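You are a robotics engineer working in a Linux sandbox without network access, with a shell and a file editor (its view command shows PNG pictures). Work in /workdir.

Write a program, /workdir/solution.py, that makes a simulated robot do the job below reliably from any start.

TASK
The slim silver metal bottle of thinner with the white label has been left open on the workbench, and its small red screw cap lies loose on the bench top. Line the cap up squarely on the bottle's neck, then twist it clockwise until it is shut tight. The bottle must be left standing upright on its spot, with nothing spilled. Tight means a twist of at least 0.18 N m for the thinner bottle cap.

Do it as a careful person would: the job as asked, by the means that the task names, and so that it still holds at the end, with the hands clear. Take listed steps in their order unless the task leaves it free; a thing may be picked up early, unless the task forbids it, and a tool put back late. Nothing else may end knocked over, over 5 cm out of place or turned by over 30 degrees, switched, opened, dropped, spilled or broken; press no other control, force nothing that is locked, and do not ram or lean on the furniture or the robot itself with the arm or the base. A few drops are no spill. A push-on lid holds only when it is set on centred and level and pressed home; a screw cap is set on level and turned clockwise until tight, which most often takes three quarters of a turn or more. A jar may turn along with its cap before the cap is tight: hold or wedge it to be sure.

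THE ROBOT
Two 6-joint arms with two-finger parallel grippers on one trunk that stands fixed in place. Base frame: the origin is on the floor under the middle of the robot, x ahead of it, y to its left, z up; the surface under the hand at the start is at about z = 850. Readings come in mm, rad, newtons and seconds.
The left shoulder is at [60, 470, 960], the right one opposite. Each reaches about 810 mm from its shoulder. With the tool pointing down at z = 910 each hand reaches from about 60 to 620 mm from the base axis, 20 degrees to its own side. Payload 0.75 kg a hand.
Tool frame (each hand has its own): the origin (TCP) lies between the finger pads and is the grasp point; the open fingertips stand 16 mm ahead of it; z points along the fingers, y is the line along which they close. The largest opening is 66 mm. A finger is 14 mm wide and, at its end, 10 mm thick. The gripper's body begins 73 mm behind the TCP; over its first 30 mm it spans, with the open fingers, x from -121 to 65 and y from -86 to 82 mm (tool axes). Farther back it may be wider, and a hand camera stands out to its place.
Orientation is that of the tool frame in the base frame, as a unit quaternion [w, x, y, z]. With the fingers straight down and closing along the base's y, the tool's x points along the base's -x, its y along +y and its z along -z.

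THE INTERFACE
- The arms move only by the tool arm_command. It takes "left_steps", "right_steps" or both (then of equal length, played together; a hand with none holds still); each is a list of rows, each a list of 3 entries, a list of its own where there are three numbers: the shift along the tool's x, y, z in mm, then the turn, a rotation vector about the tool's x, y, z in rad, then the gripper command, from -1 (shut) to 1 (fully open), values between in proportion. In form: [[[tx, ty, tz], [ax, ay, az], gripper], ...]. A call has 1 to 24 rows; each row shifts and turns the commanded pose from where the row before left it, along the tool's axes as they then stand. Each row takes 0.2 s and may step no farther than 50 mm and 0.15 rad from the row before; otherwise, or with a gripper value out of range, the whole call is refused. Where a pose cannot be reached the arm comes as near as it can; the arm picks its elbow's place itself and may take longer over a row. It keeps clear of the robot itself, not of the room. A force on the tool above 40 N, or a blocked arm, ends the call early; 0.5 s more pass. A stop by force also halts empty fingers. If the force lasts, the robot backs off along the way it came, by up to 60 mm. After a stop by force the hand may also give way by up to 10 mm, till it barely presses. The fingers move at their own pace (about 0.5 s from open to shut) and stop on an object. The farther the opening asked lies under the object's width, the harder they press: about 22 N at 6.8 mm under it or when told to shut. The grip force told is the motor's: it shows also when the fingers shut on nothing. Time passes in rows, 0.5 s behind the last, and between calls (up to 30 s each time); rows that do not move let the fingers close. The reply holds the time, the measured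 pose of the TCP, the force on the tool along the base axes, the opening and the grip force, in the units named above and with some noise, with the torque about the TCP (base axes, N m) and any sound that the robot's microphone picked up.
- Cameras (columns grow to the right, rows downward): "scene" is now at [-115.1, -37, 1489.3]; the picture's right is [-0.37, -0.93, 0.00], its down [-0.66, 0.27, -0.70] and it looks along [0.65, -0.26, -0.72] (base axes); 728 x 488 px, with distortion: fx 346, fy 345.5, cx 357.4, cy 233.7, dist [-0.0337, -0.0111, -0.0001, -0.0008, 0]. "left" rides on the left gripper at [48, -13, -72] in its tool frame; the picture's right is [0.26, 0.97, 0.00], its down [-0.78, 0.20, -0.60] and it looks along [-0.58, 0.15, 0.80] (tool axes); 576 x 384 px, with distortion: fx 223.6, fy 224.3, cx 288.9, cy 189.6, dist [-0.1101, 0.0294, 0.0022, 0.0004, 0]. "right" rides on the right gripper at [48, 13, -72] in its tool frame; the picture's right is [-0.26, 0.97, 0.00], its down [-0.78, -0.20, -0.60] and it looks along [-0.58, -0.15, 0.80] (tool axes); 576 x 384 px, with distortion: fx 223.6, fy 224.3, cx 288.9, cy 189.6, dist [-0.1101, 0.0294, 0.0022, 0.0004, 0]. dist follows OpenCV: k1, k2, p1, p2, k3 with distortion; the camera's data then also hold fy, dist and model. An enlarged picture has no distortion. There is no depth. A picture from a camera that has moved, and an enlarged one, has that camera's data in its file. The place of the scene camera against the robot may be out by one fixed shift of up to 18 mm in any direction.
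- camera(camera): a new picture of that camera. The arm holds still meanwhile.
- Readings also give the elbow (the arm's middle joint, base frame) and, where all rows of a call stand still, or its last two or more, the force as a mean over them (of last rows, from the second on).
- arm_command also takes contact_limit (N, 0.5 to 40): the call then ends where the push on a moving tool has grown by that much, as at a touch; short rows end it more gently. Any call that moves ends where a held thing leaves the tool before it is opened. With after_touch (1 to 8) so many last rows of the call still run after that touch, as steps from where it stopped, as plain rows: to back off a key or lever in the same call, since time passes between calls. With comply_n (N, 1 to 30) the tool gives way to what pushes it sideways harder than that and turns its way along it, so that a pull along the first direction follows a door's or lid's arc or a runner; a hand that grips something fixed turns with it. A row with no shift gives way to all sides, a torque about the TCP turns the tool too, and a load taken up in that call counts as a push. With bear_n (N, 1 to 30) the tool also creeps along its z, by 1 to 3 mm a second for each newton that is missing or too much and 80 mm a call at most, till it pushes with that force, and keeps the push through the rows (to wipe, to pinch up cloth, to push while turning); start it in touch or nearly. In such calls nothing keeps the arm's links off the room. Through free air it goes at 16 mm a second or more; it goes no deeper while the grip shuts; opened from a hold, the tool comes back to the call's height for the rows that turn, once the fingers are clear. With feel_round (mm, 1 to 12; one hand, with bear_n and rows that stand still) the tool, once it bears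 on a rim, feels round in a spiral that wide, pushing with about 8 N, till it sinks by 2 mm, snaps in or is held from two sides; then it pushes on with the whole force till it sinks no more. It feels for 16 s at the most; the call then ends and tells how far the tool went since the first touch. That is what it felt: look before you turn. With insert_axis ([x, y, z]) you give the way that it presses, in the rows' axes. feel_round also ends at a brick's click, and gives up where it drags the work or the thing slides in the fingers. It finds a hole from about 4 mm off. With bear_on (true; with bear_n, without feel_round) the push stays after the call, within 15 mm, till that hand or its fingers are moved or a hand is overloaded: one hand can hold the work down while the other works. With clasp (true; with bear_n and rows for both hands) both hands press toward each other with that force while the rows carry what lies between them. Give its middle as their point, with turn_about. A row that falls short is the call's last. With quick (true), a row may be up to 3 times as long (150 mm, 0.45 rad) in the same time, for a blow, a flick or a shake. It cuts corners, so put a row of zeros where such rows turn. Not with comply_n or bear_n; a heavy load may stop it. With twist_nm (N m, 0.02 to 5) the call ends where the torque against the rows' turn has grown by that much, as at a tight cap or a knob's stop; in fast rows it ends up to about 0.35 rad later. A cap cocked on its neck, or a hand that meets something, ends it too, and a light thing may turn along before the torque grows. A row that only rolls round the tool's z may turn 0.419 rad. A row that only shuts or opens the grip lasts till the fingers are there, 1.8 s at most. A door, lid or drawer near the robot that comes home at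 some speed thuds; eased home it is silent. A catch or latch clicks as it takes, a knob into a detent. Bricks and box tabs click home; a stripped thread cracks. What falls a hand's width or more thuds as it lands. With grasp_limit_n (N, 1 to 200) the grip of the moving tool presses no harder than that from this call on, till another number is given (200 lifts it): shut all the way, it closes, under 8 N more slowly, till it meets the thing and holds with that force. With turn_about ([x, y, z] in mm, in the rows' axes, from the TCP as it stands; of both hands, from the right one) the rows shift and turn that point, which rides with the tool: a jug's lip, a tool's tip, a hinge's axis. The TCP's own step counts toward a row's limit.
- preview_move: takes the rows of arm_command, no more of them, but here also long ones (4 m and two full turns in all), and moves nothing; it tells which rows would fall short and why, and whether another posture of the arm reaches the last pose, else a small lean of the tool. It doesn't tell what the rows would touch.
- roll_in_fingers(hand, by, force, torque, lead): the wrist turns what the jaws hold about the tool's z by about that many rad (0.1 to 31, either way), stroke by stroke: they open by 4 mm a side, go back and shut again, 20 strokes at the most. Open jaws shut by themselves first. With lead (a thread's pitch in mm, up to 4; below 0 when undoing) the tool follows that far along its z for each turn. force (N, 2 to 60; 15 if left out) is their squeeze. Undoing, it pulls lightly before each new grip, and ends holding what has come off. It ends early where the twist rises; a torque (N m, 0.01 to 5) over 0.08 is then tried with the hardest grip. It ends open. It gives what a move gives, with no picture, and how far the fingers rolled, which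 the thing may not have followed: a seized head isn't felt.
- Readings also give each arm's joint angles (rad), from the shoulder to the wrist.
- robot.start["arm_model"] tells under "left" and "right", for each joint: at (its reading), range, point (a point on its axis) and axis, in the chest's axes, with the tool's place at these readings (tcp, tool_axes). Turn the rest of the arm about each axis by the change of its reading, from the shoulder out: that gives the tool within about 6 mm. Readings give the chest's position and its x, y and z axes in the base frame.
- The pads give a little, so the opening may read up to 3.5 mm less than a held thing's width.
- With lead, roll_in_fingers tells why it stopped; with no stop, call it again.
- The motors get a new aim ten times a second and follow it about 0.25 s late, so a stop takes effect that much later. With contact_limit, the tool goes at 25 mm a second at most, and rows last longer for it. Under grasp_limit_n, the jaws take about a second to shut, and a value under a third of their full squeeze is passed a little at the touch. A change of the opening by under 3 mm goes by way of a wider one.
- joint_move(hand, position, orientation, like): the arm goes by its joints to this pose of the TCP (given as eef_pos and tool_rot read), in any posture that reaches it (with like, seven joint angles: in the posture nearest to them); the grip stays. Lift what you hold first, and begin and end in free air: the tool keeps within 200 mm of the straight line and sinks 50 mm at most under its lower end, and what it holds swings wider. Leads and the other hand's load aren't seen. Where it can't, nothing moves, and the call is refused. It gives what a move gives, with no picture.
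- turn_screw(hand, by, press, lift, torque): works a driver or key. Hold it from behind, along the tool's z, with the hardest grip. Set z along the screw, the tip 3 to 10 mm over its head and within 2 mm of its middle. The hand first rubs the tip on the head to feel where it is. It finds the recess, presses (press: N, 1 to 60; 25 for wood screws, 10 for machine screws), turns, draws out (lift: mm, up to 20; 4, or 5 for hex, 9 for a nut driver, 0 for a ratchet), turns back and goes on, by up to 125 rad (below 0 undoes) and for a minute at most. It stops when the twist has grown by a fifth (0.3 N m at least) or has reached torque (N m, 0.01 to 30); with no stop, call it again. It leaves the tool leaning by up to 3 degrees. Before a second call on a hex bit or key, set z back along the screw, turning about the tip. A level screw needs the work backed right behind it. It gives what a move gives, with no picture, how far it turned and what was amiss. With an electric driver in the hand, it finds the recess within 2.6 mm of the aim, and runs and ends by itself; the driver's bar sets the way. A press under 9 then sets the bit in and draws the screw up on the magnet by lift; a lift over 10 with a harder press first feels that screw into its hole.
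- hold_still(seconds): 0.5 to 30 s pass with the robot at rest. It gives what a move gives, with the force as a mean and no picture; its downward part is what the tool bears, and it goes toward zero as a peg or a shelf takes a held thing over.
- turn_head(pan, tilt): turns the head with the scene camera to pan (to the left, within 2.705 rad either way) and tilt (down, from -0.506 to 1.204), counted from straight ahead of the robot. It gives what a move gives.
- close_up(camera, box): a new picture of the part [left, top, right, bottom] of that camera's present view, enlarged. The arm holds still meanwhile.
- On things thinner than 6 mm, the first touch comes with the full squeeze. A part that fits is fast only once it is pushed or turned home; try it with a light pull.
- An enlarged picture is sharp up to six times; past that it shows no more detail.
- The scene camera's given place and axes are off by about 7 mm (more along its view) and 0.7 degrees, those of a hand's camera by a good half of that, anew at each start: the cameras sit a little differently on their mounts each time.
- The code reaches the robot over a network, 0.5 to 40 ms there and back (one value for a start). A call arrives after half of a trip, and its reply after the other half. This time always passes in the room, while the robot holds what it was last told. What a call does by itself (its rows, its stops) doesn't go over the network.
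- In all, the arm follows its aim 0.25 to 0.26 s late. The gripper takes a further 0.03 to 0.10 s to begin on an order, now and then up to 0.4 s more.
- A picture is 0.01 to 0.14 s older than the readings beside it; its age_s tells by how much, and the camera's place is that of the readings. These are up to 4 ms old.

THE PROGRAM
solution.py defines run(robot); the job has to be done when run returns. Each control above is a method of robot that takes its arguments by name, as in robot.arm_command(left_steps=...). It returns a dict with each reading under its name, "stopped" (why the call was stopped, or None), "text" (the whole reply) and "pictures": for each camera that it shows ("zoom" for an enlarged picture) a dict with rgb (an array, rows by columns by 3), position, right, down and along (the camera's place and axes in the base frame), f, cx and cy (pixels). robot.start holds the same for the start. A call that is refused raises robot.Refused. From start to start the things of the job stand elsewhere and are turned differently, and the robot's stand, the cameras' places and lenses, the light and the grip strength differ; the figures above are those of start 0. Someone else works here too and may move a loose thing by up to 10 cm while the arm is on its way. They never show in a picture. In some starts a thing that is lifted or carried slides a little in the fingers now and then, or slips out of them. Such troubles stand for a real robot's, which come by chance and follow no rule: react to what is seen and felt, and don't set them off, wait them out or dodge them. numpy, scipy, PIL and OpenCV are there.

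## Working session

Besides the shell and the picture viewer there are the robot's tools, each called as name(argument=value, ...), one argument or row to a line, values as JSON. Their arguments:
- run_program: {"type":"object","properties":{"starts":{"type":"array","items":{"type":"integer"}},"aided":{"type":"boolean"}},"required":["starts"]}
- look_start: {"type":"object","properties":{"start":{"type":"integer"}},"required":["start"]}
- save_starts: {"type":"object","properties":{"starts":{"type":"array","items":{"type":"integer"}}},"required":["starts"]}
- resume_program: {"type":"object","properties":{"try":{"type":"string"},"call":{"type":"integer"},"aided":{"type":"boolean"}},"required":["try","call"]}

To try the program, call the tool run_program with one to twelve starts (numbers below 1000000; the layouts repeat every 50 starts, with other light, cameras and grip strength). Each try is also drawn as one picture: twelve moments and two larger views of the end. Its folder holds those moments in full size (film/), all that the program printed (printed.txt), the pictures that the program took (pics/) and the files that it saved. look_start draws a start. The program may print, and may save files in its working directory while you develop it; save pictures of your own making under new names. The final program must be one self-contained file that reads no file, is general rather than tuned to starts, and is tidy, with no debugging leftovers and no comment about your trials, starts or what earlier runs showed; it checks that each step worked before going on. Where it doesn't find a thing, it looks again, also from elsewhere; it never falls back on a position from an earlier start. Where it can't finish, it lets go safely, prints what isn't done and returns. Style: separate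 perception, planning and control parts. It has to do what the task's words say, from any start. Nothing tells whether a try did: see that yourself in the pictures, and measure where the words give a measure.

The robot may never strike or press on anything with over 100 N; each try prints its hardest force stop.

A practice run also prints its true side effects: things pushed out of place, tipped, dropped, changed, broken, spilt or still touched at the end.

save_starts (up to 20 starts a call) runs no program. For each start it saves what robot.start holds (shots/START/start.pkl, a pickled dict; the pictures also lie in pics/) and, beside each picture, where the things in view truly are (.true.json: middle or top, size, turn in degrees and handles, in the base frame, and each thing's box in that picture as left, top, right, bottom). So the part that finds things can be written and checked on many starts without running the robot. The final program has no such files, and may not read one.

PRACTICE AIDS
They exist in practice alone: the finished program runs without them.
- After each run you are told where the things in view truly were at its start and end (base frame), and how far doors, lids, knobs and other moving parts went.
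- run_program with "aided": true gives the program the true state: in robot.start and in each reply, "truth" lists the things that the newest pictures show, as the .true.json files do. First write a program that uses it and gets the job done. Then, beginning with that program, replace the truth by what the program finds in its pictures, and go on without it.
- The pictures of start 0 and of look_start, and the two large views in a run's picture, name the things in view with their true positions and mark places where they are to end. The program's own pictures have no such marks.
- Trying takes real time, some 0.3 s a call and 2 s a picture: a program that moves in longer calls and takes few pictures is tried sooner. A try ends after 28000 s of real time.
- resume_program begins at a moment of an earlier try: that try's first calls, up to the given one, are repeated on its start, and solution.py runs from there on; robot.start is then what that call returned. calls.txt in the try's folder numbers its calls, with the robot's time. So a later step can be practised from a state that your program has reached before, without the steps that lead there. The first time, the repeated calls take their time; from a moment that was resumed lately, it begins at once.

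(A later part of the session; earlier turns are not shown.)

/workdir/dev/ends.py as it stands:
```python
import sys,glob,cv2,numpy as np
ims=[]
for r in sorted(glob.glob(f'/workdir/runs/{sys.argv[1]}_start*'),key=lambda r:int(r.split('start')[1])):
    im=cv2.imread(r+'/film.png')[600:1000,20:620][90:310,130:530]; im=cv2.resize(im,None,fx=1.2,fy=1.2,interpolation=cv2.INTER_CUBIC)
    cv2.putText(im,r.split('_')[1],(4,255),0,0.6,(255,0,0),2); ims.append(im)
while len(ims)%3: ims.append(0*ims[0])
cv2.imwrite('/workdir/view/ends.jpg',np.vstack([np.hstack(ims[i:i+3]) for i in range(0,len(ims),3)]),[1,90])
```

View /workdir/view/a.jpg

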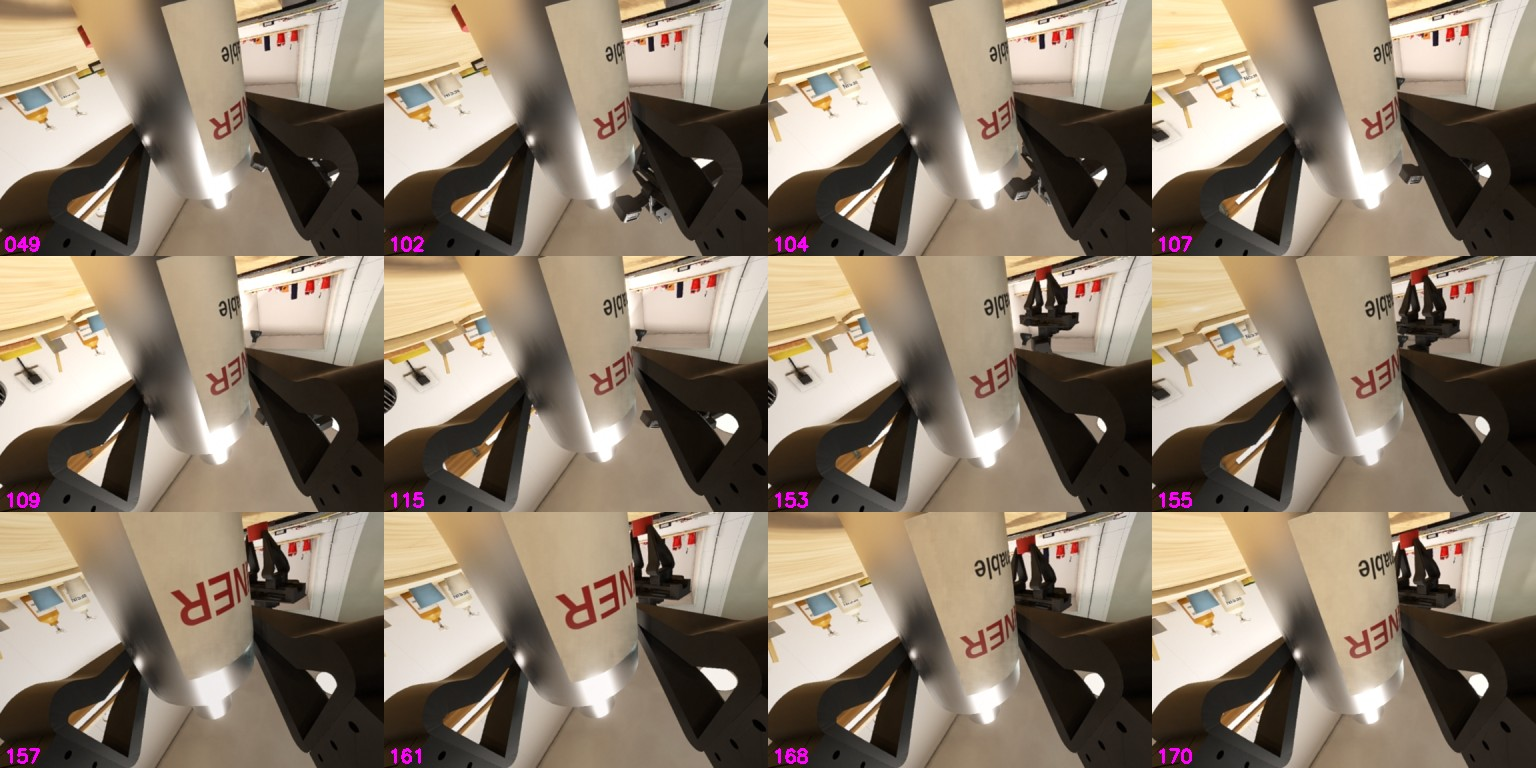

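View /workdir/view/ends.jpg

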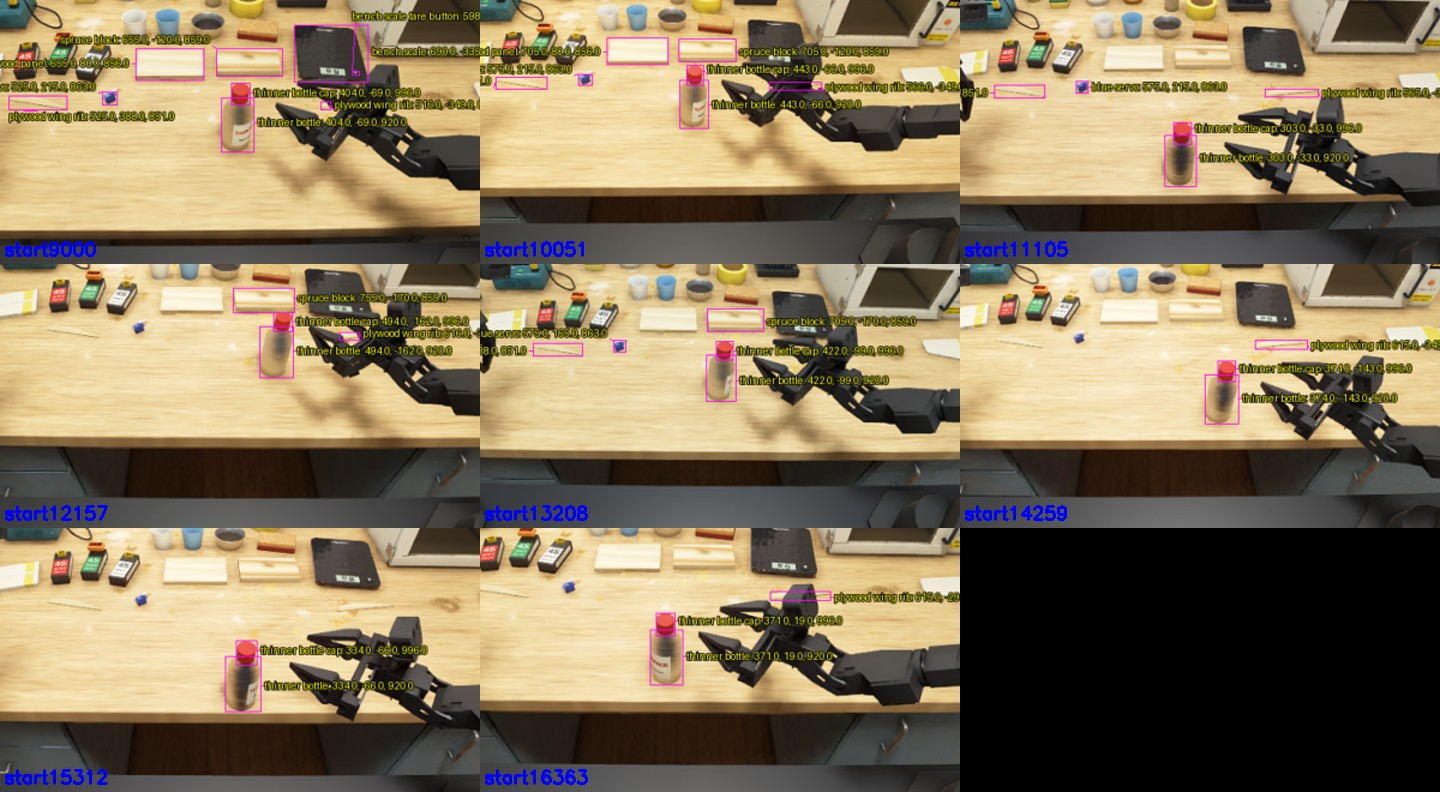

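run_program(
  starts=[20014,21065,22116,23168,24220,25271,26322,27373,28425],
)

```text
start 20014: the program ran to its end; ended at 249 s after 200 calls; force stops 0; side effects: none; picture: runs/035_start20014/film.png
truly, at the start (base frame, mm): thinner bottle middle [348.0, -20.0, 920.0], turned 61.0 degrees; thinner bottle cap middle [350.0, 70.0, 856.0], turned -90.0 degrees; blue servo's arm middle [581.0, 206.0, 878.0], turned to -0.0 degrees (shut -90.0, open 90.0); blue servo middle [575.0, 215.0, 863.0], turned -55.0 degrees; plywood wing rib middle [575.0, 388.0, 851.0], turned -102.0 degrees
truly, at the end (base frame, mm): thinner bottle middle [351.0, -18.0, 920.0], turned 58.0 degrees; thinner bottle cap middle [351.0, -18.0, 996.0], turned 3.0 degrees; plywood wing rib middle [565.0, -349.0, 851.0], turned -82.0 degrees; plywood wing rib middle [575.0, 388.0, 851.0], turned -102.0 degrees; blue servo's arm middle [581.0, 206.0, 878.0], turned to -0.0 degrees (shut -90.0, open 90.0); blue servo middle [575.0, 215.0, 863.0], turned -55.0 degrees
truly, parts that move: blue servo's arm turns from -90 (shut) to 90 (open) degrees: -0 at the start, -0 to -0 on the way, -0 at the end; top drawer slides from 0 (shut) to 380 (open) mm: 0 at the start, 0 to 0 on the way, 0 at the end
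Done: the cap is tight at 0.28 N m and the bottle stands on its spot.

start 21065: the program ran to its end; ended at 225 s after 176 calls; force stops 0; side effects: none; picture: runs/035_start21065/film.png
truly, at the start (base frame, mm): thinner bottle middle [358.0, -156.0, 920.0], turned -46.0 degrees; thinner bottle cap middle [350.0, 20.0, 856.0], turned -90.0 degrees; plywood wing rib middle [565.0, -399.0, 851.0], turned -82.0 degrees; bench scale tare button middle [648.0, -429.0, 869.0], slid to -0.0 (shut 0.0, open 2.0); blue servo middle [575.0, 165.0, 863.0], turned -55.0 degrees; spruce block middle [705.0, -170.0, 859.0], turned -90.0 degrees; bench scale middle [740.0, -385.0, 859.0], turned -97.0 degrees
truly, at the end (base frame, mm): thinner bottle middle [360.0, -156.0, 920.0], turned -57.0 degrees; thinner bottle cap middle [360.0, -156.0, 996.0], turned -14.0 degrees; plywood wing rib middle [565.0, -399.0, 851.0], turned -82.0 degrees; plywood wing rib middle [575.0, 338.0, 851.0], turned -102.0 degrees; blue servo's arm middle [581.0, 156.0, 878.0], turned to -0.0 degrees (shut -90.0, open 90.0); blue servo middle [575.0, 165.0, 863.0], turned -55.0 degrees; bench scale tare button middle [648.0, -429.0, 869.0], slid to -0.0 (shut 0.0, open 2.0)
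truly, parts that move: bench scale tare button slides from 0 (shut) to 2 (open) mm: -0 at the start, -0 to -0 on the way, -0 at the end; blue servo's arm turns from -90 (shut) to 90 (open) degrees: -0 at the start, -0 to -0 on the way, -0 at the end; top drawer slides from 0 (shut) to 380 (open) mm: 0 at the start, 0 to 0 on the way, 0 at the end
Setting the bottle down: it has slid in the fingers.
Done: the cap is tight at 0.32 N m and the bottle stands on its spot.

start 22116: the program ran to its end; ended at 252 s after 204 calls; force stops 0; side effects: none; picture: runs/035_start22116/film.png
truly, at the start (base frame, mm): thinner bottle middle [477.0, -116.0, 920.0], turned -156.0 degrees; thinner bottle cap middle [350.0, 70.0, 856.0], turned -90.0 degrees; plywood wing rib middle [565.0, -349.0, 851.0], turned -82.0 degrees; blue servo middle [575.0, 215.0, 863.0], turned -55.0 degrees
truly, at the end (base frame, mm): thinner bottle middle [479.0, -116.0, 920.0], turned -157.0 degrees; thinner bottle cap middle [479.0, -116.0, 996.0], turned -5.0 degrees; plywood wing rib middle [565.0, -349.0, 851.0], turned -82.0 degrees; spruce block middle [705.0, -120.0, 859.0], turned -90.0 degrees; bench scale middle [740.0, -335.0, 859.0], turned -97.0 degrees; plywood wing rib middle [575.0, 388.0, 851.0], turned -102.0 degrees; blue servo's arm middle [581.0, 206.0, 878.0], turned to -0.0 degrees (shut -90.0, open 90.0); blue servo middle [575.0, 215.0, 863.0], turned -55.0 degrees; plywood panel middle [705.0, 80.0, 856.0], turned -90.0 degrees
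truly, parts that move: blue servo's arm turns from -90 (shut) to 90 (open) degrees: -0 at the start, -0 to -0 on the way, -0 at the end; bench scale tare button slides from 0 (shut) to 2 (open) mm: -0 at the start, -0 to -0 on the way, -0 at the end; top drawer slides from 0 (shut) to 380 (open) mm: 0 at the start, 0 to 0 on the way, 0 at the end
Setting the bottle down: it has slid in the fingers.
Setting the bottle down: it has slid in the fingers.
Done: the cap is tight at 0.28 N m and the bottle stands on its spot.

start 23168: the program ran to its end; ended at 279 s after 220 calls; force stops 0; side effects: none; picture: runs/035_start23168/film.png
truly, at the start (base frame, mm): thinner bottle middle [491.0, -21.0, 920.0], turned 114.0 degrees; thinner bottle cap middle [350.0, 70.0, 856.0], turned -90.0 degrees; blue servo middle [575.0, 215.0, 863.0], turned -55.0 degrees; plywood wing rib middle [575.0, 388.0, 851.0], turned -102.0 degrees
truly, at the end (base frame, mm): thinner bottle middle [495.0, -19.0, 920.0], turned 122.0 degrees; thinner bottle cap middle [495.0, -19.0, 996.0], turned 6.0 degrees; spruce block middle [705.0, -120.0, 859.0], turned -90.0 degrees; plywood wing rib middle [565.0, -349.0, 851.0], turned -82.0 degrees; blue servo's arm middle [581.0, 206.0, 878.0], turned to -0.0 degrees (shut -90.0, open 90.0); plywood panel middle [705.0, 80.0, 856.0], turned -90.0 degrees; blue servo middle [575.0, 215.0, 863.0], turned -55.0 degrees; bench scale tare button middle [648.0, -379.0, 869.0], slid to -0.0 (shut 0.0, open 2.0); plywood wing rib middle [575.0, 388.0, 851.0], turned -102.0 degrees; bench scale middle [740.0, -335.0, 859.0], turned -97.0 degrees
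truly, parts that move: blue servo's arm turns from -90 (shut) to 90 (open) degrees: -0 at the start, -0 to -0 on the way, -0 at the end; bench scale tare button slides from 0 (shut) to 2 (open) mm: -0 at the start, -0 to -0 on the way, -0 at the end; top drawer slides from 0 (shut) to 380 (open) mm: 0 at the start, 0 to 0 on the way, 0 at the end
Setting the bottle down: it has slid in the fingers.
Setting the bottle down: it has slid in the fingers.
Trying again: the left arm fell short: stopped in row 1 (left hand): the held thing left the tool; the commanded pose is now the measured one.
Done: the cap is tight at 0.30 N m and the bottle stands on its spot.

start 24220: the program ran to its end; ended at 291 s after 242 calls; force stops 0; side effects: none; picture: runs/035_start24220/film.png
truly, at the start (base frame, mm): thinner bottle middle [410.0, -56.0, 920.0], turned 95.0 degrees; thinner bottle cap middle [350.0, 20.0, 856.0], turned -90.0 degrees; blue servo middle [575.0, 165.0, 863.0], turned -55.0 degrees; plywood wing rib middle [565.0, -399.0, 851.0], turned -82.0 degrees
truly, at the end (base frame, mm): thinner bottle middle [413.0, -54.0, 920.0], turned 102.0 degrees; thinner bottle cap middle [413.0, -54.0, 996.0], turned -3.0 degrees; plywood wing rib middle [565.0, -399.0, 851.0], turned -82.0 degrees; plywood wing rib middle [575.0, 338.0, 851.0], turned -102.0 degrees; spruce block middle [705.0, -170.0, 859.0], turned -90.0 degrees; blue servo's arm middle [581.0, 156.0, 878.0], turned to -0.0 degrees (shut -90.0, open 90.0); blue servo middle [575.0, 165.0, 863.0], turned -55.0 degrees; plywood panel middle [705.0, 30.0, 856.0], turned -90.0 degrees
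truly, parts that move: blue servo's arm turns from -90 (shut) to 90 (open) degrees: -0 at the start, -0 to -0 on the way, -0 at the end; top drawer slides from 0 (shut) to 380 (open) mm: 0 at the start, 0 to 0 on the way, 0 at the end; second drawer slides from 0 (shut) to 380 (open) mm: 0 at the start, 0 to 0 on the way, 0 at the end
Setting the bottle down: it has slid in the fingers.
Done: the cap is tight at 0.33 N m and the bottle stands on its spot.

start 25271: the program ran to its end; ended at 234 s after 185 calls; force stops 0; side effects: none; picture: runs/035_start25271/film.png
truly, at the start (base frame, mm): thinner bottle middle [492.0, -111.0, 920.0], turned -109.0 degrees; thinner bottle cap middle [350.0, 20.0, 856.0], turned -90.0 degrees; blue servo middle [575.0, 165.0, 863.0], turned -55.0 degrees; plywood wing rib middle [566.0, -399.0, 851.0], turned -82.0 degrees
truly, at the end (base frame, mm): thinner bottle middle [494.0, -111.0, 920.0], turned -111.0 degrees; thinner bottle cap middle [494.0, -111.0, 996.0], turned -3.0 degrees; plywood wing rib middle [566.0, -399.0, 851.0], turned -82.0 degrees; spruce block middle [705.0, -170.0, 859.0], turned -90.0 degrees; plywood panel middle [705.0, 30.0, 856.0], turned -90.0 degrees; blue servo's arm middle [581.0, 156.0, 878.0], turned to -0.0 degrees (shut -90.0, open 90.0); plywood wing rib middle [575.0, 338.0, 851.0], turned -102.0 degrees; blue servo middle [575.0, 165.0, 863.0], turned -55.0 degrees; bench scale middle [740.0, -385.0, 859.0], turned -97.0 degrees
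truly, parts that move: blue servo's arm turns from -90 (shut) to 90 (open) degrees: -0 at the start, -0 to -0 on the way, -0 at the end; bench scale tare button slides from 0 (shut) to 2 (open) mm: -0 at the start, -0 to -0 on the way, -0 at the end; top drawer slides from 0 (shut) to 380 (open) mm: 0 at the start, 0 to 0 on the way, 0 at the end
Done: the cap is tight at 0.27 N m and the bottle stands on its spot.

start 26322: the program ran to its end; ended at 220 s after 172 calls; force stops 0; side effects: none; picture: runs/035_start26322/film.png
truly, at the start (base frame, mm): thinner bottle middle [325.0, -147.0, 920.0], turned -145.0 degrees; thinner bottle cap middle [300.0, 20.0, 856.0], turned -90.0 degrees; plywood wing rib middle [516.0, -399.0, 851.0], turned -82.0 degrees; blue servo middle [525.0, 165.0, 863.0], turned -55.0 degrees; bench scale tare button middle [598.0, -429.0, 869.0], slid to -0.0 (shut 0.0, open 2.0); spruce block middle [655.0, -170.0, 859.0], turned -90.0 degrees; plywood panel middle [655.0, 30.0, 856.0], turned -90.0 degrees; bench scale middle [690.0, -385.0, 859.0], turned -97.0 degrees
truly, at the end (base frame, mm): thinner bottle middle [329.0, -148.0, 920.0], turned -146.0 degrees; thinner bottle cap middle [329.0, -148.0, 996.0], turned -1.0 degrees; plywood wing rib middle [516.0, -399.0, 851.0], turned -82.0 degrees; plywood wing rib middle [525.0, 338.0, 851.0], turned -102.0 degrees; blue servo's arm middle [531.0, 156.0, 878.0], turned to -0.0 degrees (shut -90.0, open 90.0); blue servo middle [525.0, 165.0, 863.0], turned -55.0 degrees; bench scale tare button middle [598.0, -429.0, 869.0], slid to -0.0 (shut 0.0, open 2.0); spruce block middle [655.0, -170.0, 859.0], turned -90.0 degrees
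truly, parts that move: bench scale tare button slides from 0 (shut) to 2 (open) mm: -0 at the start, -0 to -0 on the way, -0 at the end; blue servo's arm turns from -90 (shut) to 90 (open) degrees: -0 at the start, -0 to -0 on the way, -0 at the end; top drawer slides from 0 (shut) to 380 (open) mm: 0 at the start, 0 to 0 on the way, 0 at the end
Done: the cap is tight at 0.28 N m and the bottle stands on its spot.

start 27373: the program ran to its end; ended at 243 s after 190 calls; force stops 0; side effects: none; picture: runs/035_start27373/film.png
truly, at the start (base frame, mm): thinner bottle middle [488.0, -77.0, 920.0], turned 57.0 degrees; thinner bottle cap middle [400.0, 20.0, 856.0], turned -90.0 degrees; blue servo middle [625.0, 165.0, 863.0], turned -55.0 degrees
truly, at the end (base frame, mm): thinner bottle middle [490.0, -76.0, 920.0], turned 57.0 degrees; thinner bottle cap middle [490.0, -76.0, 996.0], turned -7.0 degrees; plywood wing rib middle [615.0, -399.0, 851.0], turned -82.0 degrees; spruce block middle [755.0, -170.0, 859.0], turned -90.0 degrees; blue servo's arm middle [631.0, 156.0, 878.0], turned to -0.0 degrees (shut -90.0, open 90.0); blue servo middle [625.0, 165.0, 863.0], turned -55.0 degrees; plywood panel middle [755.0, 30.0, 856.0], turned -90.0 degrees
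truly, parts that move: blue servo's arm turns from -90 (shut) to 90 (open) degrees: -0 at the start, -0 to -0 on the way, -0 at the end; bench scale tare button slides from 0 (shut) to 2 (open) mm: -0 at the start, -0 to -0 on the way, -0 at the end; top drawer slides from 0 (shut) to 380 (open) mm: 0 at the start, 0 to 0 on the way, 0 at the end
Done: the cap is tight at 0.32 N m and the bottle stands on its spot.

start 28425: the program ran to its end; ended at 262 s after 206 calls; force stops 0; side effects: none; picture: runs/035_start28425/film.png
truly, at the start (base frame, mm): thinner bottle middle [410.0, -81.0, 920.0], turned 47.0 degrees; thinner bottle cap middle [400.0, 20.0, 856.0], turned -90.0 degrees; blue servo middle [625.0, 165.0, 863.0], turned -55.0 degrees
truly, at the end (base frame, mm): thinner bottle middle [413.0, -82.0, 920.0], turned 49.0 degrees; thinner bottle cap middle [413.0, -82.0, 996.0], turned -4.0 degrees; plywood wing rib middle [615.0, -399.0, 851.0], turned -82.0 degrees
truly, parts that move: blue servo's arm turns from -90 (shut) to 90 (open) degrees: -0 at the start, -0 to -0 on the way, -0 at the end; bench scale tare button slides from 0 (shut) to 2 (open) mm: -0 at the start, -0 to -0 on the way, -0 at the end; top drawer slides from 0 (shut) to 380 (open) mm: 0 at the start, 0 to 0 on the way, 0 at the end
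Done: the cap is tight at 0.31 N m and the bottle stands on its spot.
```

```bash
cd /workdir; python3 dev/ends.py 035
```

```text
(no output)
```

View /workdir/view/ends.jpg

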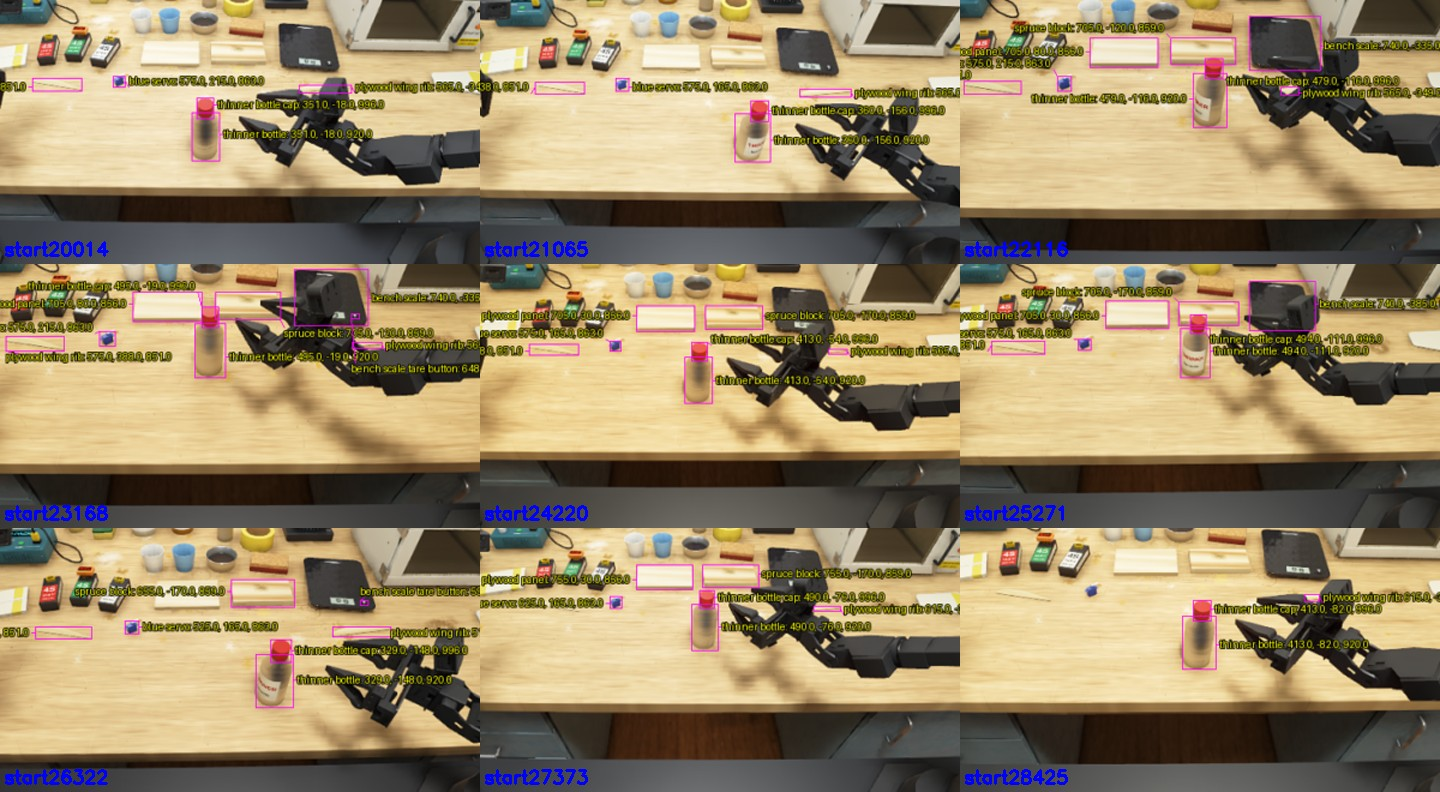

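View /workdir/runs/035_start23168/film.png

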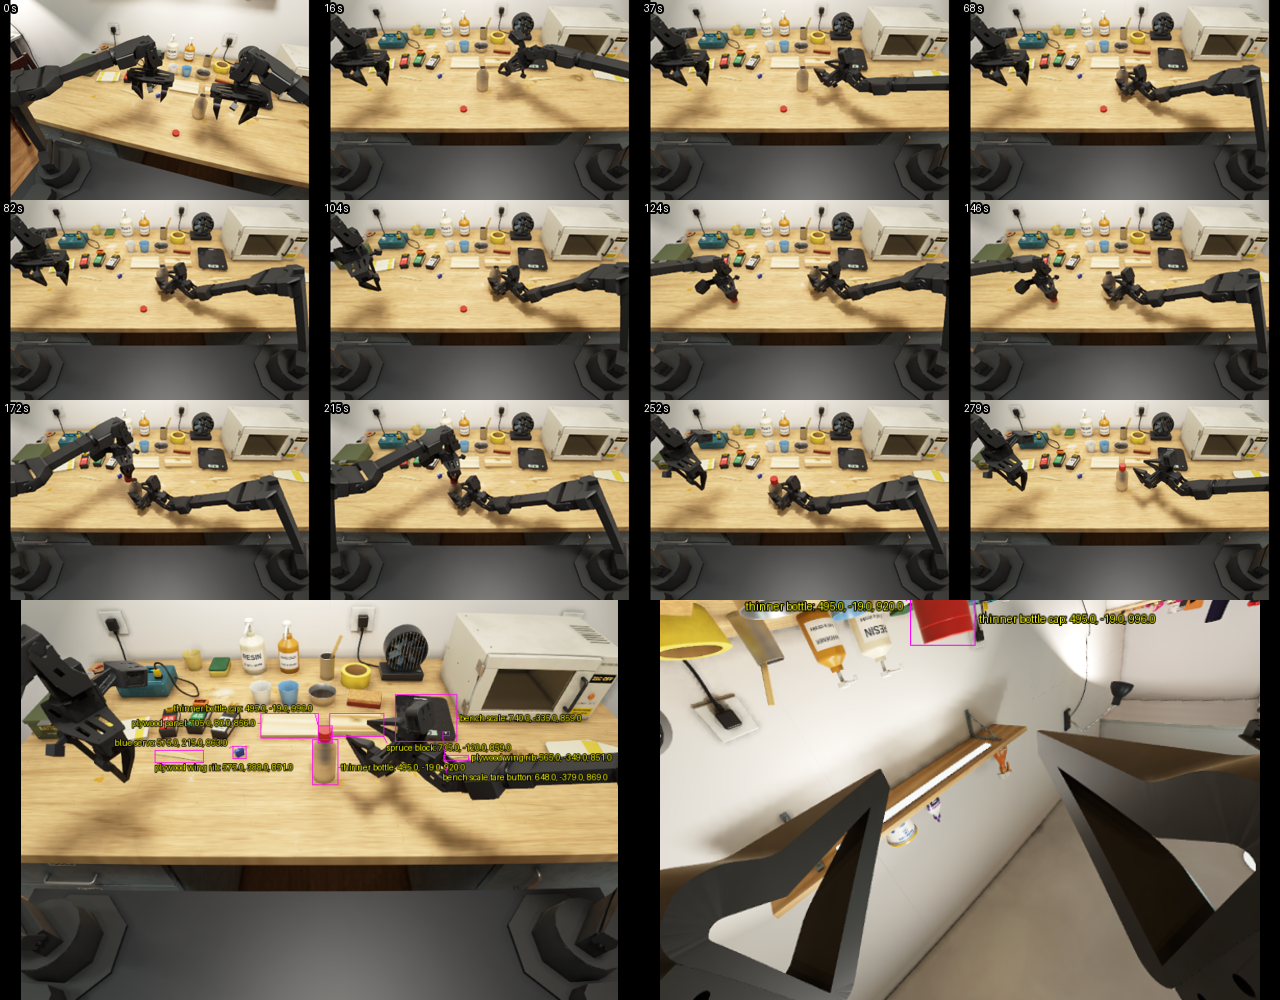

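run_program(
  starts=[30027,31078,32129,33180,34232,35283,36335,37386,38437],
)

```text
start 30027: the program ran to its end; ended at 222 s after 185 calls; force stops 0; side effects: none; picture: runs/036_start30027/film.png
truly, at the start (base frame, mm): thinner bottle middle [387.0, -106.0, 920.0], turned 120.0 degrees; thinner bottle cap middle [400.0, 120.0, 856.0], turned -90.0 degrees
truly, at the end (base frame, mm): thinner bottle middle [389.0, -107.0, 920.0], turned 128.0 degrees; thinner bottle cap middle [389.0, -107.0, 996.0], turned -15.0 degrees; plywood wing rib middle [615.0, -299.0, 851.0], turned -82.0 degrees; bench scale tare button middle [698.0, -329.0, 869.0], slid to -0.0 (shut 0.0, open 2.0)
truly, parts that move: bench scale tare button slides from 0 (shut) to 2 (open) mm: -0 at the start, -0 to -0 on the way, -0 at the end; blue servo's arm turns from -90 (shut) to 90 (open) degrees: -0 at the start, -0 to -0 on the way, -0 at the end; top drawer slides from 0 (shut) to 380 (open) mm: 0 at the start, 0 to 0 on the way, 0 at the end
Setting the bottle down: it has slid in the fingers.
Done: the cap is tight at 0.33 N m and the bottle stands on its spot.

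start 31078: the program ran to its end; ended at 207 s after 177 calls; force stops 0; side effects: none; picture: runs/036_start31078/film.png
truly, at the start (base frame, mm): thinner bottle middle [334.0, -30.0, 920.0], turned 140.0 degrees; thinner bottle cap middle [400.0, 120.0, 856.0], turned -90.0 degrees
truly, at the end (base frame, mm): thinner bottle middle [339.0, -32.0, 920.0], turned 135.0 degrees; thinner bottle cap middle [339.0, -32.0, 996.0], turned 7.0 degrees; plywood wing rib middle [615.0, -299.0, 851.0], turned -82.0 degrees
truly, parts that move: blue servo's arm turns from -90 (shut) to 90 (open) degrees: -0 at the start, -0 to -0 on the way, -0 at the end; top drawer slides from 0 (shut) to 380 (open) mm: 0 at the start, 0 to 0 on the way, 0 at the end
Setting the bottle down: it has slid in the fingers.
Done: the cap is tight at 0.30 N m and the bottle stands on its spot.

start 32129: the program ran to its end; ended at 194 s after 157 calls; force stops 0; side effects: none; picture: runs/036_start32129/film.png
truly, at the start (base frame, mm): thinner bottle middle [352.0, -26.0, 920.0], turned 58.0 degrees; thinner bottle cap middle [300.0, 120.0, 856.0], turned -90.0 degrees; blue servo's arm middle [531.0, 256.0, 878.0], turned to -0.0 degrees (shut -90.0, open 90.0); blue servo middle [525.0, 265.0, 863.0], turned -55.0 degrees; plywood wing rib middle [515.0, -299.0, 851.0], turned -82.0 degrees; plywood wing rib middle [526.0, 438.0, 851.0], turned -102.0 degrees; plywood panel middle [655.0, 130.0, 856.0], turned -90.0 degrees; white flight pack middle [650.0, 324.0, 869.0], turned -104.0 degrees
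truly, at the end (base frame, mm): thinner bottle middle [355.0, -25.0, 920.0], turned 57.0 degrees; thinner bottle cap middle [355.0, -25.0, 996.0], turned 0.0 degrees; plywood wing rib middle [515.0, -299.0, 851.0], turned -82.0 degrees; blue servo's arm middle [531.0, 256.0, 878.0], turned to -0.0 degrees (shut -90.0, open 90.0); blue servo middle [525.0, 265.0, 863.0], turned -55.0 degrees; plywood wing rib middle [526.0, 438.0, 851.0], turned -102.0 degrees; spruce block middle [655.0, -70.0, 859.0], turned -90.0 degrees; bench scale tare button middle [598.0, -329.0, 869.0], slid to -0.0 (shut 0.0, open 2.0)
truly, parts that move: blue servo's arm turns from -90 (shut) to 90 (open) degrees: -0 at the start, -0 to -0 on the way, -0 at the end; bench scale tare button slides from 0 (shut) to 2 (open) mm: -0 at the start, -0 to -0 on the way, -0 at the end
Done: the cap is tight at 0.31 N m and the bottle stands on its spot.

start 33180: the program ran to its end; ended at 222 s after 187 calls; force stops 0; side effects: none; picture: runs/036_start33180/film.png
truly, at the start (base frame, mm): thinner bottle middle [471.0, 38.0, 920.0], turned -21.0 degrees; thinner bottle cap middle [350.0, 120.0, 856.0], turned -90.0 degrees; blue servo middle [575.0, 265.0, 863.0], turned -55.0 degrees; plywood wing rib middle [566.0, -299.0, 851.0], turned -82.0 degrees
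truly, at the end (base frame, mm): thinner bottle middle [474.0, 41.0, 920.0], turned -26.0 degrees; thinner bottle cap middle [474.0, 41.0, 996.0], turned -2.0 degrees; plywood wing rib middle [566.0, -299.0, 851.0], turned -82.0 degrees; spruce block middle [705.0, -70.0, 859.0], turned -90.0 degrees; blue servo's arm middle [581.0, 256.0, 878.0], turned to -0.0 degrees (shut -90.0, open 90.0); plywood panel middle [705.0, 130.0, 856.0], turned -90.0 degrees; blue servo middle [575.0, 265.0, 863.0], turned -55.0 degrees; bench scale tare button middle [648.0, -329.0, 869.0], slid to -0.0 (shut 0.0, open 2.0); plywood wing rib middle [575.0, 438.0, 851.0], turned -102.0 degrees
truly, parts that move: blue servo's arm turns from -90 (shut) to 90 (open) degrees: -0 at the start, -0 to -0 on the way, -0 at the end; bench scale tare button slides from 0 (shut) to 2 (open) mm: -0 at the start, -0 to -0 on the way, -0 at the end; top drawer slides from 0 (shut) to 380 (open) mm: 0 at the start, 0 to 0 on the way, 0 at the end
Done: the cap is tight at 0.31 N m and the bottle stands on its spot.

start 34232: the program ran to its end; ended at 231 s after 197 calls; force stops 0; side effects: none; picture: runs/036_start34232/film.png
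truly, at the start (base frame, mm): thinner bottle middle [356.0, -120.0, 920.0], turned -126.0 degrees; thinner bottle cap middle [300.0, 20.0, 856.0], turned -90.0 degrees; blue servo middle [525.0, 165.0, 863.0], turned -55.0 degrees; plywood wing rib middle [515.0, -399.0, 851.0], turned -82.0 degrees; plywood panel middle [655.0, 30.0, 856.0], turned -90.0 degrees; spruce block middle [655.0, -170.0, 859.0], turned -90.0 degrees
truly, at the end (base frame, mm): thinner bottle middle [357.0, -121.0, 920.0], turned -124.0 degrees; thinner bottle cap middle [357.0, -121.0, 996.0], turned -7.0 degrees; plywood wing rib middle [515.0, -399.0, 851.0], turned -82.0 degrees; plywood wing rib middle [525.0, 338.0, 851.0], turned -102.0 degrees; blue servo's arm middle [531.0, 156.0, 878.0], turned to -0.0 degrees (shut -90.0, open 90.0); blue servo middle [525.0, 165.0, 863.0], turned -55.0 degrees; spruce block middle [655.0, -170.0, 859.0], turned -90.0 degrees; bench scale tare button middle [598.0, -429.0, 869.0], slid to -0.0 (shut 0.0, open 2.0)
truly, parts that move: bench scale tare button slides from 0 (shut) to 2 (open) mm: -0 at the start, -0 to -0 on the way, -0 at the end; blue servo's arm turns from -90 (shut) to 90 (open) degrees: -0 at the start, -0 to -0 on the way, -0 at the end; top drawer slides from 0 (shut) to 380 (open) mm: 0 at the start, 0 to 0 on the way, 0 at the end
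Setting the bottle down: it has slid in the fingers.
Done: the cap is tight at 0.31 N m and the bottle stands on its spot.

start 35283: the program ran to its end; ended at 217 s after 180 calls; force stops 0; side effects: none; picture: runs/036_start35283/film.png
truly, at the start (base frame, mm): thinner bottle middle [405.0, -147.0, 920.0], turned 76.0 degrees; thinner bottle cap middle [400.0, 70.0, 856.0], turned -90.0 degrees; plywood wing rib middle [616.0, -349.0, 851.0], turned -82.0 degrees; blue servo middle [625.0, 215.0, 863.0], turned -55.0 degrees
truly, at the end (base frame, mm): thinner bottle middle [407.0, -146.0, 920.0], turned 75.0 degrees; thinner bottle cap middle [407.0, -146.0, 996.0], turned -10.0 degrees; plywood wing rib middle [616.0, -349.0, 851.0], turned -82.0 degrees; bench scale tare button middle [698.0, -379.0, 869.0], slid to -0.0 (shut 0.0, open 2.0)
truly, parts that move: bench scale tare button slides from 0 (shut) to 2 (open) mm: -0 at the start, -0 to -0 on the way, -0 at the end; blue servo's arm turns from -90 (shut) to 90 (open) degrees: -0 at the start, -0 to -0 on the way, -0 at the end; top drawer slides from 0 (shut) to 380 (open) mm: 0 at the start, 0 to 0 on the way, 0 at the end
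Done: the cap is tight at 0.32 N m and the bottle stands on its spot.

start 36335: the program ran to its end; ended at 221 s after 180 calls; force stops 0; side effects: none; picture: runs/036_start36335/film.png
truly, at the start (base frame, mm): thinner bottle middle [456.0, -52.0, 920.0], turned -78.0 degrees; thinner bottle cap middle [400.0, 70.0, 856.0], turned -90.0 degrees; blue servo middle [625.0, 215.0, 863.0], turned -55.0 degrees; plywood wing rib middle [615.0, -349.0, 851.0], turned -82.0 degrees
truly, at the end (base frame, mm): thinner bottle middle [458.0, -50.0, 920.0], turned -81.0 degrees; thinner bottle cap middle [458.0, -50.0, 996.0], turned -15.0 degrees; plywood wing rib middle [615.0, -349.0, 851.0], turned -82.0 degrees; spruce block middle [755.0, -120.0, 859.0], turned -90.0 degrees; blue servo's arm middle [631.0, 206.0, 878.0], turned to -0.0 degrees (shut -90.0, open 90.0)
truly, parts that move: bench scale tare button slides from 0 (shut) to 2 (open) mm: -0 at the start, -0 to -0 on the way, -0 at the end; blue servo's arm turns from -90 (shut) to 90 (open) degrees: -0 at the start, -0 to -0 on the way, -0 at the end; top drawer slides from 0 (shut) to 380 (open) mm: 0 at the start, 0 to 0 on the way, 0 at the end
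Setting the bottle down: it has slid in the fingers.
Done: the cap is tight at 0.30 N m and the bottle stands on its spot.

start 37386: the program ran to its end; ended at 354 s after 228 calls; force stops 0; side effects: none; picture: runs/036_start37386/film.png
truly, at the start (base frame, mm): thinner bottle middle [286.0, -3.0, 920.0], turned 5.0 degrees; thinner bottle cap middle [350.0, 20.0, 856.0], turned -90.0 degrees; blue servo middle [575.0, 165.0, 863.0], turned -55.0 degrees
truly, at the end (base frame, mm): thinner bottle middle [287.0, -3.0, 920.0], turned 12.0 degrees; thinner bottle cap middle [287.0, -3.0, 996.0], turned 2.0 degrees; plywood wing rib middle [575.0, 338.0, 851.0], turned -102.0 degrees; blue servo's arm middle [581.0, 156.0, 878.0], turned to -0.0 degrees (shut -90.0, open 90.0); blue servo middle [575.0, 165.0, 863.0], turned -55.0 degrees
truly, parts that move: blue servo's arm turns from -90 (shut) to 90 (open) degrees: -0 at the start, -0 to -0 on the way, -0 at the end; top drawer slides from 0 (shut) to 380 (open) mm: 0 at the start, 0 to 0 on the way, 0 at the end
Done: the cap is tight at 0.27 N m and the bottle stands on its spot.

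start 38437: the program ran to its end; ended at 243 s after 216 calls; force stops 0; side effects: none; picture: runs/036_start38437/film.png
truly, at the start (base frame, mm): thinner bottle middle [389.0, -158.0, 920.0], turned 0.0 degrees; thinner bottle cap middle [400.0, 70.0, 856.0], turned -90.0 degrees; blue servo middle [625.0, 215.0, 863.0], turned -55.0 degrees; plywood wing rib middle [615.0, -349.0, 851.0], turned -82.0 degrees
truly, at the end (base frame, mm): thinner bottle middle [389.0, -156.0, 920.0], turned 3.0 degrees; thinner bottle cap middle [389.0, -156.0, 996.0], turned 0.0 degrees; plywood wing rib middle [615.0, -349.0, 851.0], turned -82.0 degrees
truly, parts that move: bench scale tare button slides from 0 (shut) to 2 (open) mm: -0 at the start, -0 to -0 on the way, -0 at the end; blue servo's arm turns from -90 (shut) to 90 (open) degrees: -0 at the start, -0 to -0 on the way, -0 at the end; top drawer slides from 0 (shut) to 380 (open) mm: 0 at the start, 0 to 0 on the way, 0 at the end
Setting the bottle down: it has slid in the fingers.
Done: the cap is tight at 0.29 N m and the bottle stands on its spot.
```

run_program(
  starts=[40039,41090,42142,43193,44244,45296,46348,47399],
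)

```text
start 40039: the program ran to its end; ended at 217 s after 187 calls; force stops 0; side effects: none; picture: runs/037_start40039/film.png
truly, at the start (base frame, mm): thinner bottle middle [357.0, -86.0, 920.0], turned -56.0 degrees; thinner bottle cap middle [350.0, 70.0, 856.0], turned -90.0 degrees; plywood wing rib middle [565.0, -349.0, 851.0], turned -82.0 degrees; blue servo middle [575.0, 215.0, 863.0], turned -55.0 degrees
truly, at the end (base frame, mm): thinner bottle middle [359.0, -84.0, 920.0], turned -47.0 degrees; thinner bottle cap middle [359.0, -84.0, 996.0], turned 5.0 degrees; plywood wing rib middle [565.0, -349.0, 851.0], turned -82.0 degrees; plywood wing rib middle [575.0, 388.0, 851.0], turned -102.0 degrees; blue servo's arm middle [581.0, 206.0, 878.0], turned to -0.0 degrees (shut -90.0, open 90.0); blue servo middle [575.0, 215.0, 863.0], turned -55.0 degrees
truly, parts that move: blue servo's arm turns from -90 (shut) to 90 (open) degrees: -0 at the start, -0 to -0 on the way, -0 at the end; bench scale tare button slides from 0 (shut) to 2 (open) mm: -0 at the start, -0 to -0 on the way, -0 at the end; top drawer slides from 0 (shut) to 380 (open) mm: 0 at the start, 0 to 0 on the way, 0 at the end
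Setting the bottle down: it has slid in the fingers.
Done: the cap is tight at 0.31 N m and the bottle stands on its spot.

start 41090: the program ran to its end; ended at 198 s after 168 calls; force stops 0; side effects: none; picture: runs/037_start41090/film.png
truly, at the start (base frame, mm): thinner bottle middle [292.0, -92.0, 920.0], turned 146.0 degrees; thinner bottle cap middle [350.0, 70.0, 856.0], turned -90.0 degrees; plywood wing rib middle [566.0, -349.0, 851.0], turned -82.0 degrees; blue servo middle [575.0, 215.0, 863.0], turned -55.0 degrees
truly, at the end (base frame, mm): thinner bottle middle [291.0, -88.0, 920.0], turned 146.0 degrees; thinner bottle cap middle [291.0, -88.0, 996.0], turned -22.0 degrees; plywood wing rib middle [566.0, -349.0, 851.0], turned -82.0 degrees; plywood wing rib middle [575.0, 388.0, 851.0], turned -102.0 degrees; blue servo's arm middle [581.0, 206.0, 878.0], turned to -0.0 degrees (shut -90.0, open 90.0); blue servo middle [575.0, 215.0, 863.0], turned -55.0 degrees
truly, parts that move: blue servo's arm turns from -90 (shut) to 90 (open) degrees: -0 at the start, -0 to -0 on the way, -0 at the end; bench scale tare button slides from 0 (shut) to 2 (open) mm: -0 at the start, -0 to -0 on the way, -0 at the end
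Done: the cap is tight at 0.30 N m and the bottle stands on its spot.

start 42142: the program ran to its end; ended at 193 s after 171 calls; force stops 0; side effects: none; picture: runs/037_start42142/film.png
truly, at the start (base frame, mm): thinner bottle middle [302.0, -70.0, 920.0], turned -118.0 degrees; thinner bottle cap middle [350.0, 120.0, 856.0], turned -90.0 degrees; plywood wing rib middle [565.0, -299.0, 851.0], turned -82.0 degrees; blue servo middle [575.0, 265.0, 863.0], turned -55.0 degrees; bench scale tare button middle [648.0, -329.0, 869.0], slid to -0.0 (shut 0.0, open 2.0)
truly, at the end (base frame, mm): thinner bottle middle [304.0, -68.0, 920.0], turned -122.0 degrees; thinner bottle cap middle [304.0, -68.0, 996.0], turned -4.0 degrees; plywood wing rib middle [565.0, -299.0, 851.0], turned -82.0 degrees; blue servo's arm middle [581.0, 256.0, 878.0], turned to -0.0 degrees (shut -90.0, open 90.0); blue servo middle [575.0, 265.0, 863.0], turned -55.0 degrees; plywood wing rib middle [576.0, 438.0, 851.0], turned -102.0 degrees
truly, parts that move: bench scale tare button slides from 0 (shut) to 2 (open) mm: -0 at the start, -0 to -0 on the way, -0 at the end; blue servo's arm turns from -90 (shut) to 90 (open) degrees: -0 at the start, -0 to -0 on the way, -0 at the end
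Done: the cap is tight at 0.35 N m and the bottle stands on its spot.

start 43193: the program ran to its end; ended at 201 s after 171 calls; force stops 0; side effects: none; picture: runs/037_start43193/film.png
truly, at the start (base frame, mm): thinner bottle middle [306.0, -54.0, 920.0], turned -141.0 degrees; thinner bottle cap middle [350.0, 70.0, 856.0], turned -90.0 degrees; blue servo middle [575.0, 215.0, 863.0], turned -55.0 degrees
truly, at the end (base frame, mm): thinner bottle middle [308.0, -52.0, 920.0], turned -148.0 degrees; thinner bottle cap middle [308.0, -52.0, 996.0], turned 13.0 degrees; plywood wing rib middle [566.0, -349.0, 851.0], turned -82.0 degrees; plywood wing rib middle [575.0, 388.0, 851.0], turned -102.0 degrees; blue servo's arm middle [581.0, 206.0, 878.0], turned to -0.0 degrees (shut -90.0, open 90.0); blue servo middle [575.0, 215.0, 863.0], turned -55.0 degrees
truly, parts that move: blue servo's arm turns from -90 (shut) to 90 (open) degrees: -0 at the start, -0 to -0 on the way, -0 at the end; top drawer slides from 0 (shut) to 380 (open) mm: 0 at the start, 0 to 0 on the way, 0 at the end
Done: the cap is tight at 0.31 N m and the bottle stands on its spot.

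start 44244: the program ran to its end; ended at 212 s after 185 calls; force stops 0; side effects: none; picture: runs/037_start44244/film.png
truly, at the start (base frame, mm): thinner bottle middle [345.0, -52.0, 920.0], turned 12.0 degrees; thinner bottle cap middle [400.0, 120.0, 856.0], turned -90.0 degrees
truly, at the end (base frame, mm): thinner bottle middle [347.0, -52.0, 920.0], turned 11.0 degrees; thinner bottle cap middle [347.0, -52.0, 996.0], turned -7.0 degrees; plywood wing rib middle [616.0, -299.0, 851.0], turned -82.0 degrees
truly, parts that move: bench scale tare button slides from 0 (shut) to 2 (open) mm: -0 at the start, -0 to -0 on the way, -0 at the end; blue servo's arm turns from -90 (shut) to 90 (open) degrees: -0 at the start, -0 to -0 on the way, -0 at the end; top drawer slides from 0 (shut) to 380 (open) mm: 0 at the start, 0 to 0 on the way, 0 at the end
Setting the bottle down: it has slid in the fingers.
Done: the cap is tight at 0.34 N m and the bottle stands on its spot.

start 45296: the program ran to its end; ended at 216 s after 183 calls; force stops 0; side effects: none; picture: runs/037_start45296/film.png
truly, at the start (base frame, mm): thinner bottle middle [475.0, 14.0, 920.0], turned 27.0 degrees; thinner bottle cap middle [350.0, 70.0, 856.0], turned -90.0 degrees; blue servo middle [575.0, 215.0, 863.0], turned -55.0 degrees
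truly, at the end (base frame, mm): thinner bottle middle [475.0, 15.0, 920.0], turned 21.0 degrees; thinner bottle cap middle [475.0, 15.0, 996.0], turned 4.0 degrees; spruce block middle [705.0, -120.0, 859.0], turned -90.0 degrees; blue servo's arm middle [581.0, 206.0, 878.0], turned to -0.0 degrees (shut -90.0, open 90.0); plywood wing rib middle [566.0, -349.0, 851.0], turned -82.0 degrees; blue servo middle [575.0, 215.0, 863.0], turned -55.0 degrees; plywood panel middle [705.0, 80.0, 856.0], turned -90.0 degrees; plywood wing rib middle [575.0, 388.0, 851.0], turned -102.0 degrees; bench scale tare button middle [648.0, -379.0, 869.0], slid to -0.0 (shut 0.0, open 2.0)
truly, parts that move: blue servo's arm turns from -90 (shut) to 90 (open) degrees: -0 at the start, -0 to -0 on the way, -0 at the end; bench scale tare button slides from 0 (shut) to 2 (open) mm: -0 at the start, -0 to -0 on the way, -0 at the end; top drawer slides from 0 (shut) to 380 (open) mm: 0 at the start, 0 to 0 on the way, 0 at the end
Done: the cap is tight at 0.33 N m and the bottle stands on its spot.

start 46348: the program ran to its end; ended at 186 s after 157 calls; force stops 0; side effects: none; picture: runs/037_start46348/film.png
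truly, at the start (base frame, mm): thinner bottle middle [388.0, -66.0, 920.0], turned 151.0 degrees; thinner bottle cap middle [300.0, 70.0, 856.0], turned -90.0 degrees; blue servo middle [525.0, 215.0, 863.0], turned -55.0 degrees; plywood wing rib middle [516.0, -349.0, 851.0], turned -82.0 degrees
truly, at the end (base frame, mm): thinner bottle middle [389.0, -65.0, 920.0], turned 152.0 degrees; thinner bottle cap middle [389.0, -65.0, 996.0], turned 1.0 degrees; plywood wing rib middle [516.0, -349.0, 851.0], turned -82.0 degrees; spruce block middle [655.0, -120.0, 859.0], turned -90.0 degrees; plywood wing rib middle [525.0, 388.0, 851.0], turned -102.0 degrees; blue servo's arm middle [531.0, 206.0, 878.0], turned to -0.0 degrees (shut -90.0, open 90.0); blue servo middle [525.0, 215.0, 863.0], turned -55.0 degrees; bench scale tare button middle [598.0, -379.0, 869.0], slid to -0.0 (shut 0.0, open 2.0); plywood panel middle [655.0, 80.0, 856.0], turned -90.0 degrees
truly, parts that move: bench scale tare button slides from 0 (shut) to 2 (open) mm: -0 at the start, -0 to -0 on the way, -0 at the end; blue servo's arm turns from -90 (shut) to 90 (open) degrees: -0 at the start, -0 to -0 on the way, -0 at the end; top drawer slides from 0 (shut) to 380 (open) mm: 0 at the start, 0 to 0 on the way, 0 at the end
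Done: the cap is tight at 0.34 N m and the bottle stands on its spot.

start 47399: the program ran to its end; ended at 214 s after 181 calls; force stops 0; side effects: none; picture: runs/037_start47399/film.png
truly, at the start (base frame, mm): thinner bottle middle [526.0, 25.0, 920.0], turned -30.0 degrees; thinner bottle cap middle [400.0, 120.0, 856.0], turned -90.0 degrees; foam tailplane middle [637.0, -760.0, 854.0], turned -99.0 degrees; blue servo middle [625.0, 265.0, 863.0], turned -55.0 degrees
truly, at the end (base frame, mm): thinner bottle middle [528.0, 26.0, 920.0], turned -31.0 degrees; thinner bottle cap middle [528.0, 26.0, 996.0], turned -15.0 degrees; plywood wing rib middle [616.0, -299.0, 851.0], turned -82.0 degrees; spruce block middle [755.0, -70.0, 859.0], turned -90.0 degrees; blue servo's arm middle [631.0, 256.0, 878.0], turned to -0.0 degrees (shut -90.0, open 90.0); plywood panel middle [755.0, 130.0, 856.0], turned -90.0 degrees; blue servo middle [625.0, 265.0, 863.0], turned -55.0 degrees; bench scale tare button middle [698.0, -329.0, 869.0], slid to -0.0 (shut 0.0, open 2.0)
truly, parts that move: blue servo's arm turns from -90 (shut) to 90 (open) degrees: -0 at the start, -0 to -0 on the way, -0 at the end; bench scale tare button slides from 0 (shut) to 2 (open) mm: -0 at the start, -0 to -0 on the way, -0 at the end; top drawer slides from 0 (shut) to 380 (open) mm: 0 at the start, 0 to 0 on the way, 0 at the end
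Done: the cap is tight at 0.35 N m and the bottle stands on its spot.
```

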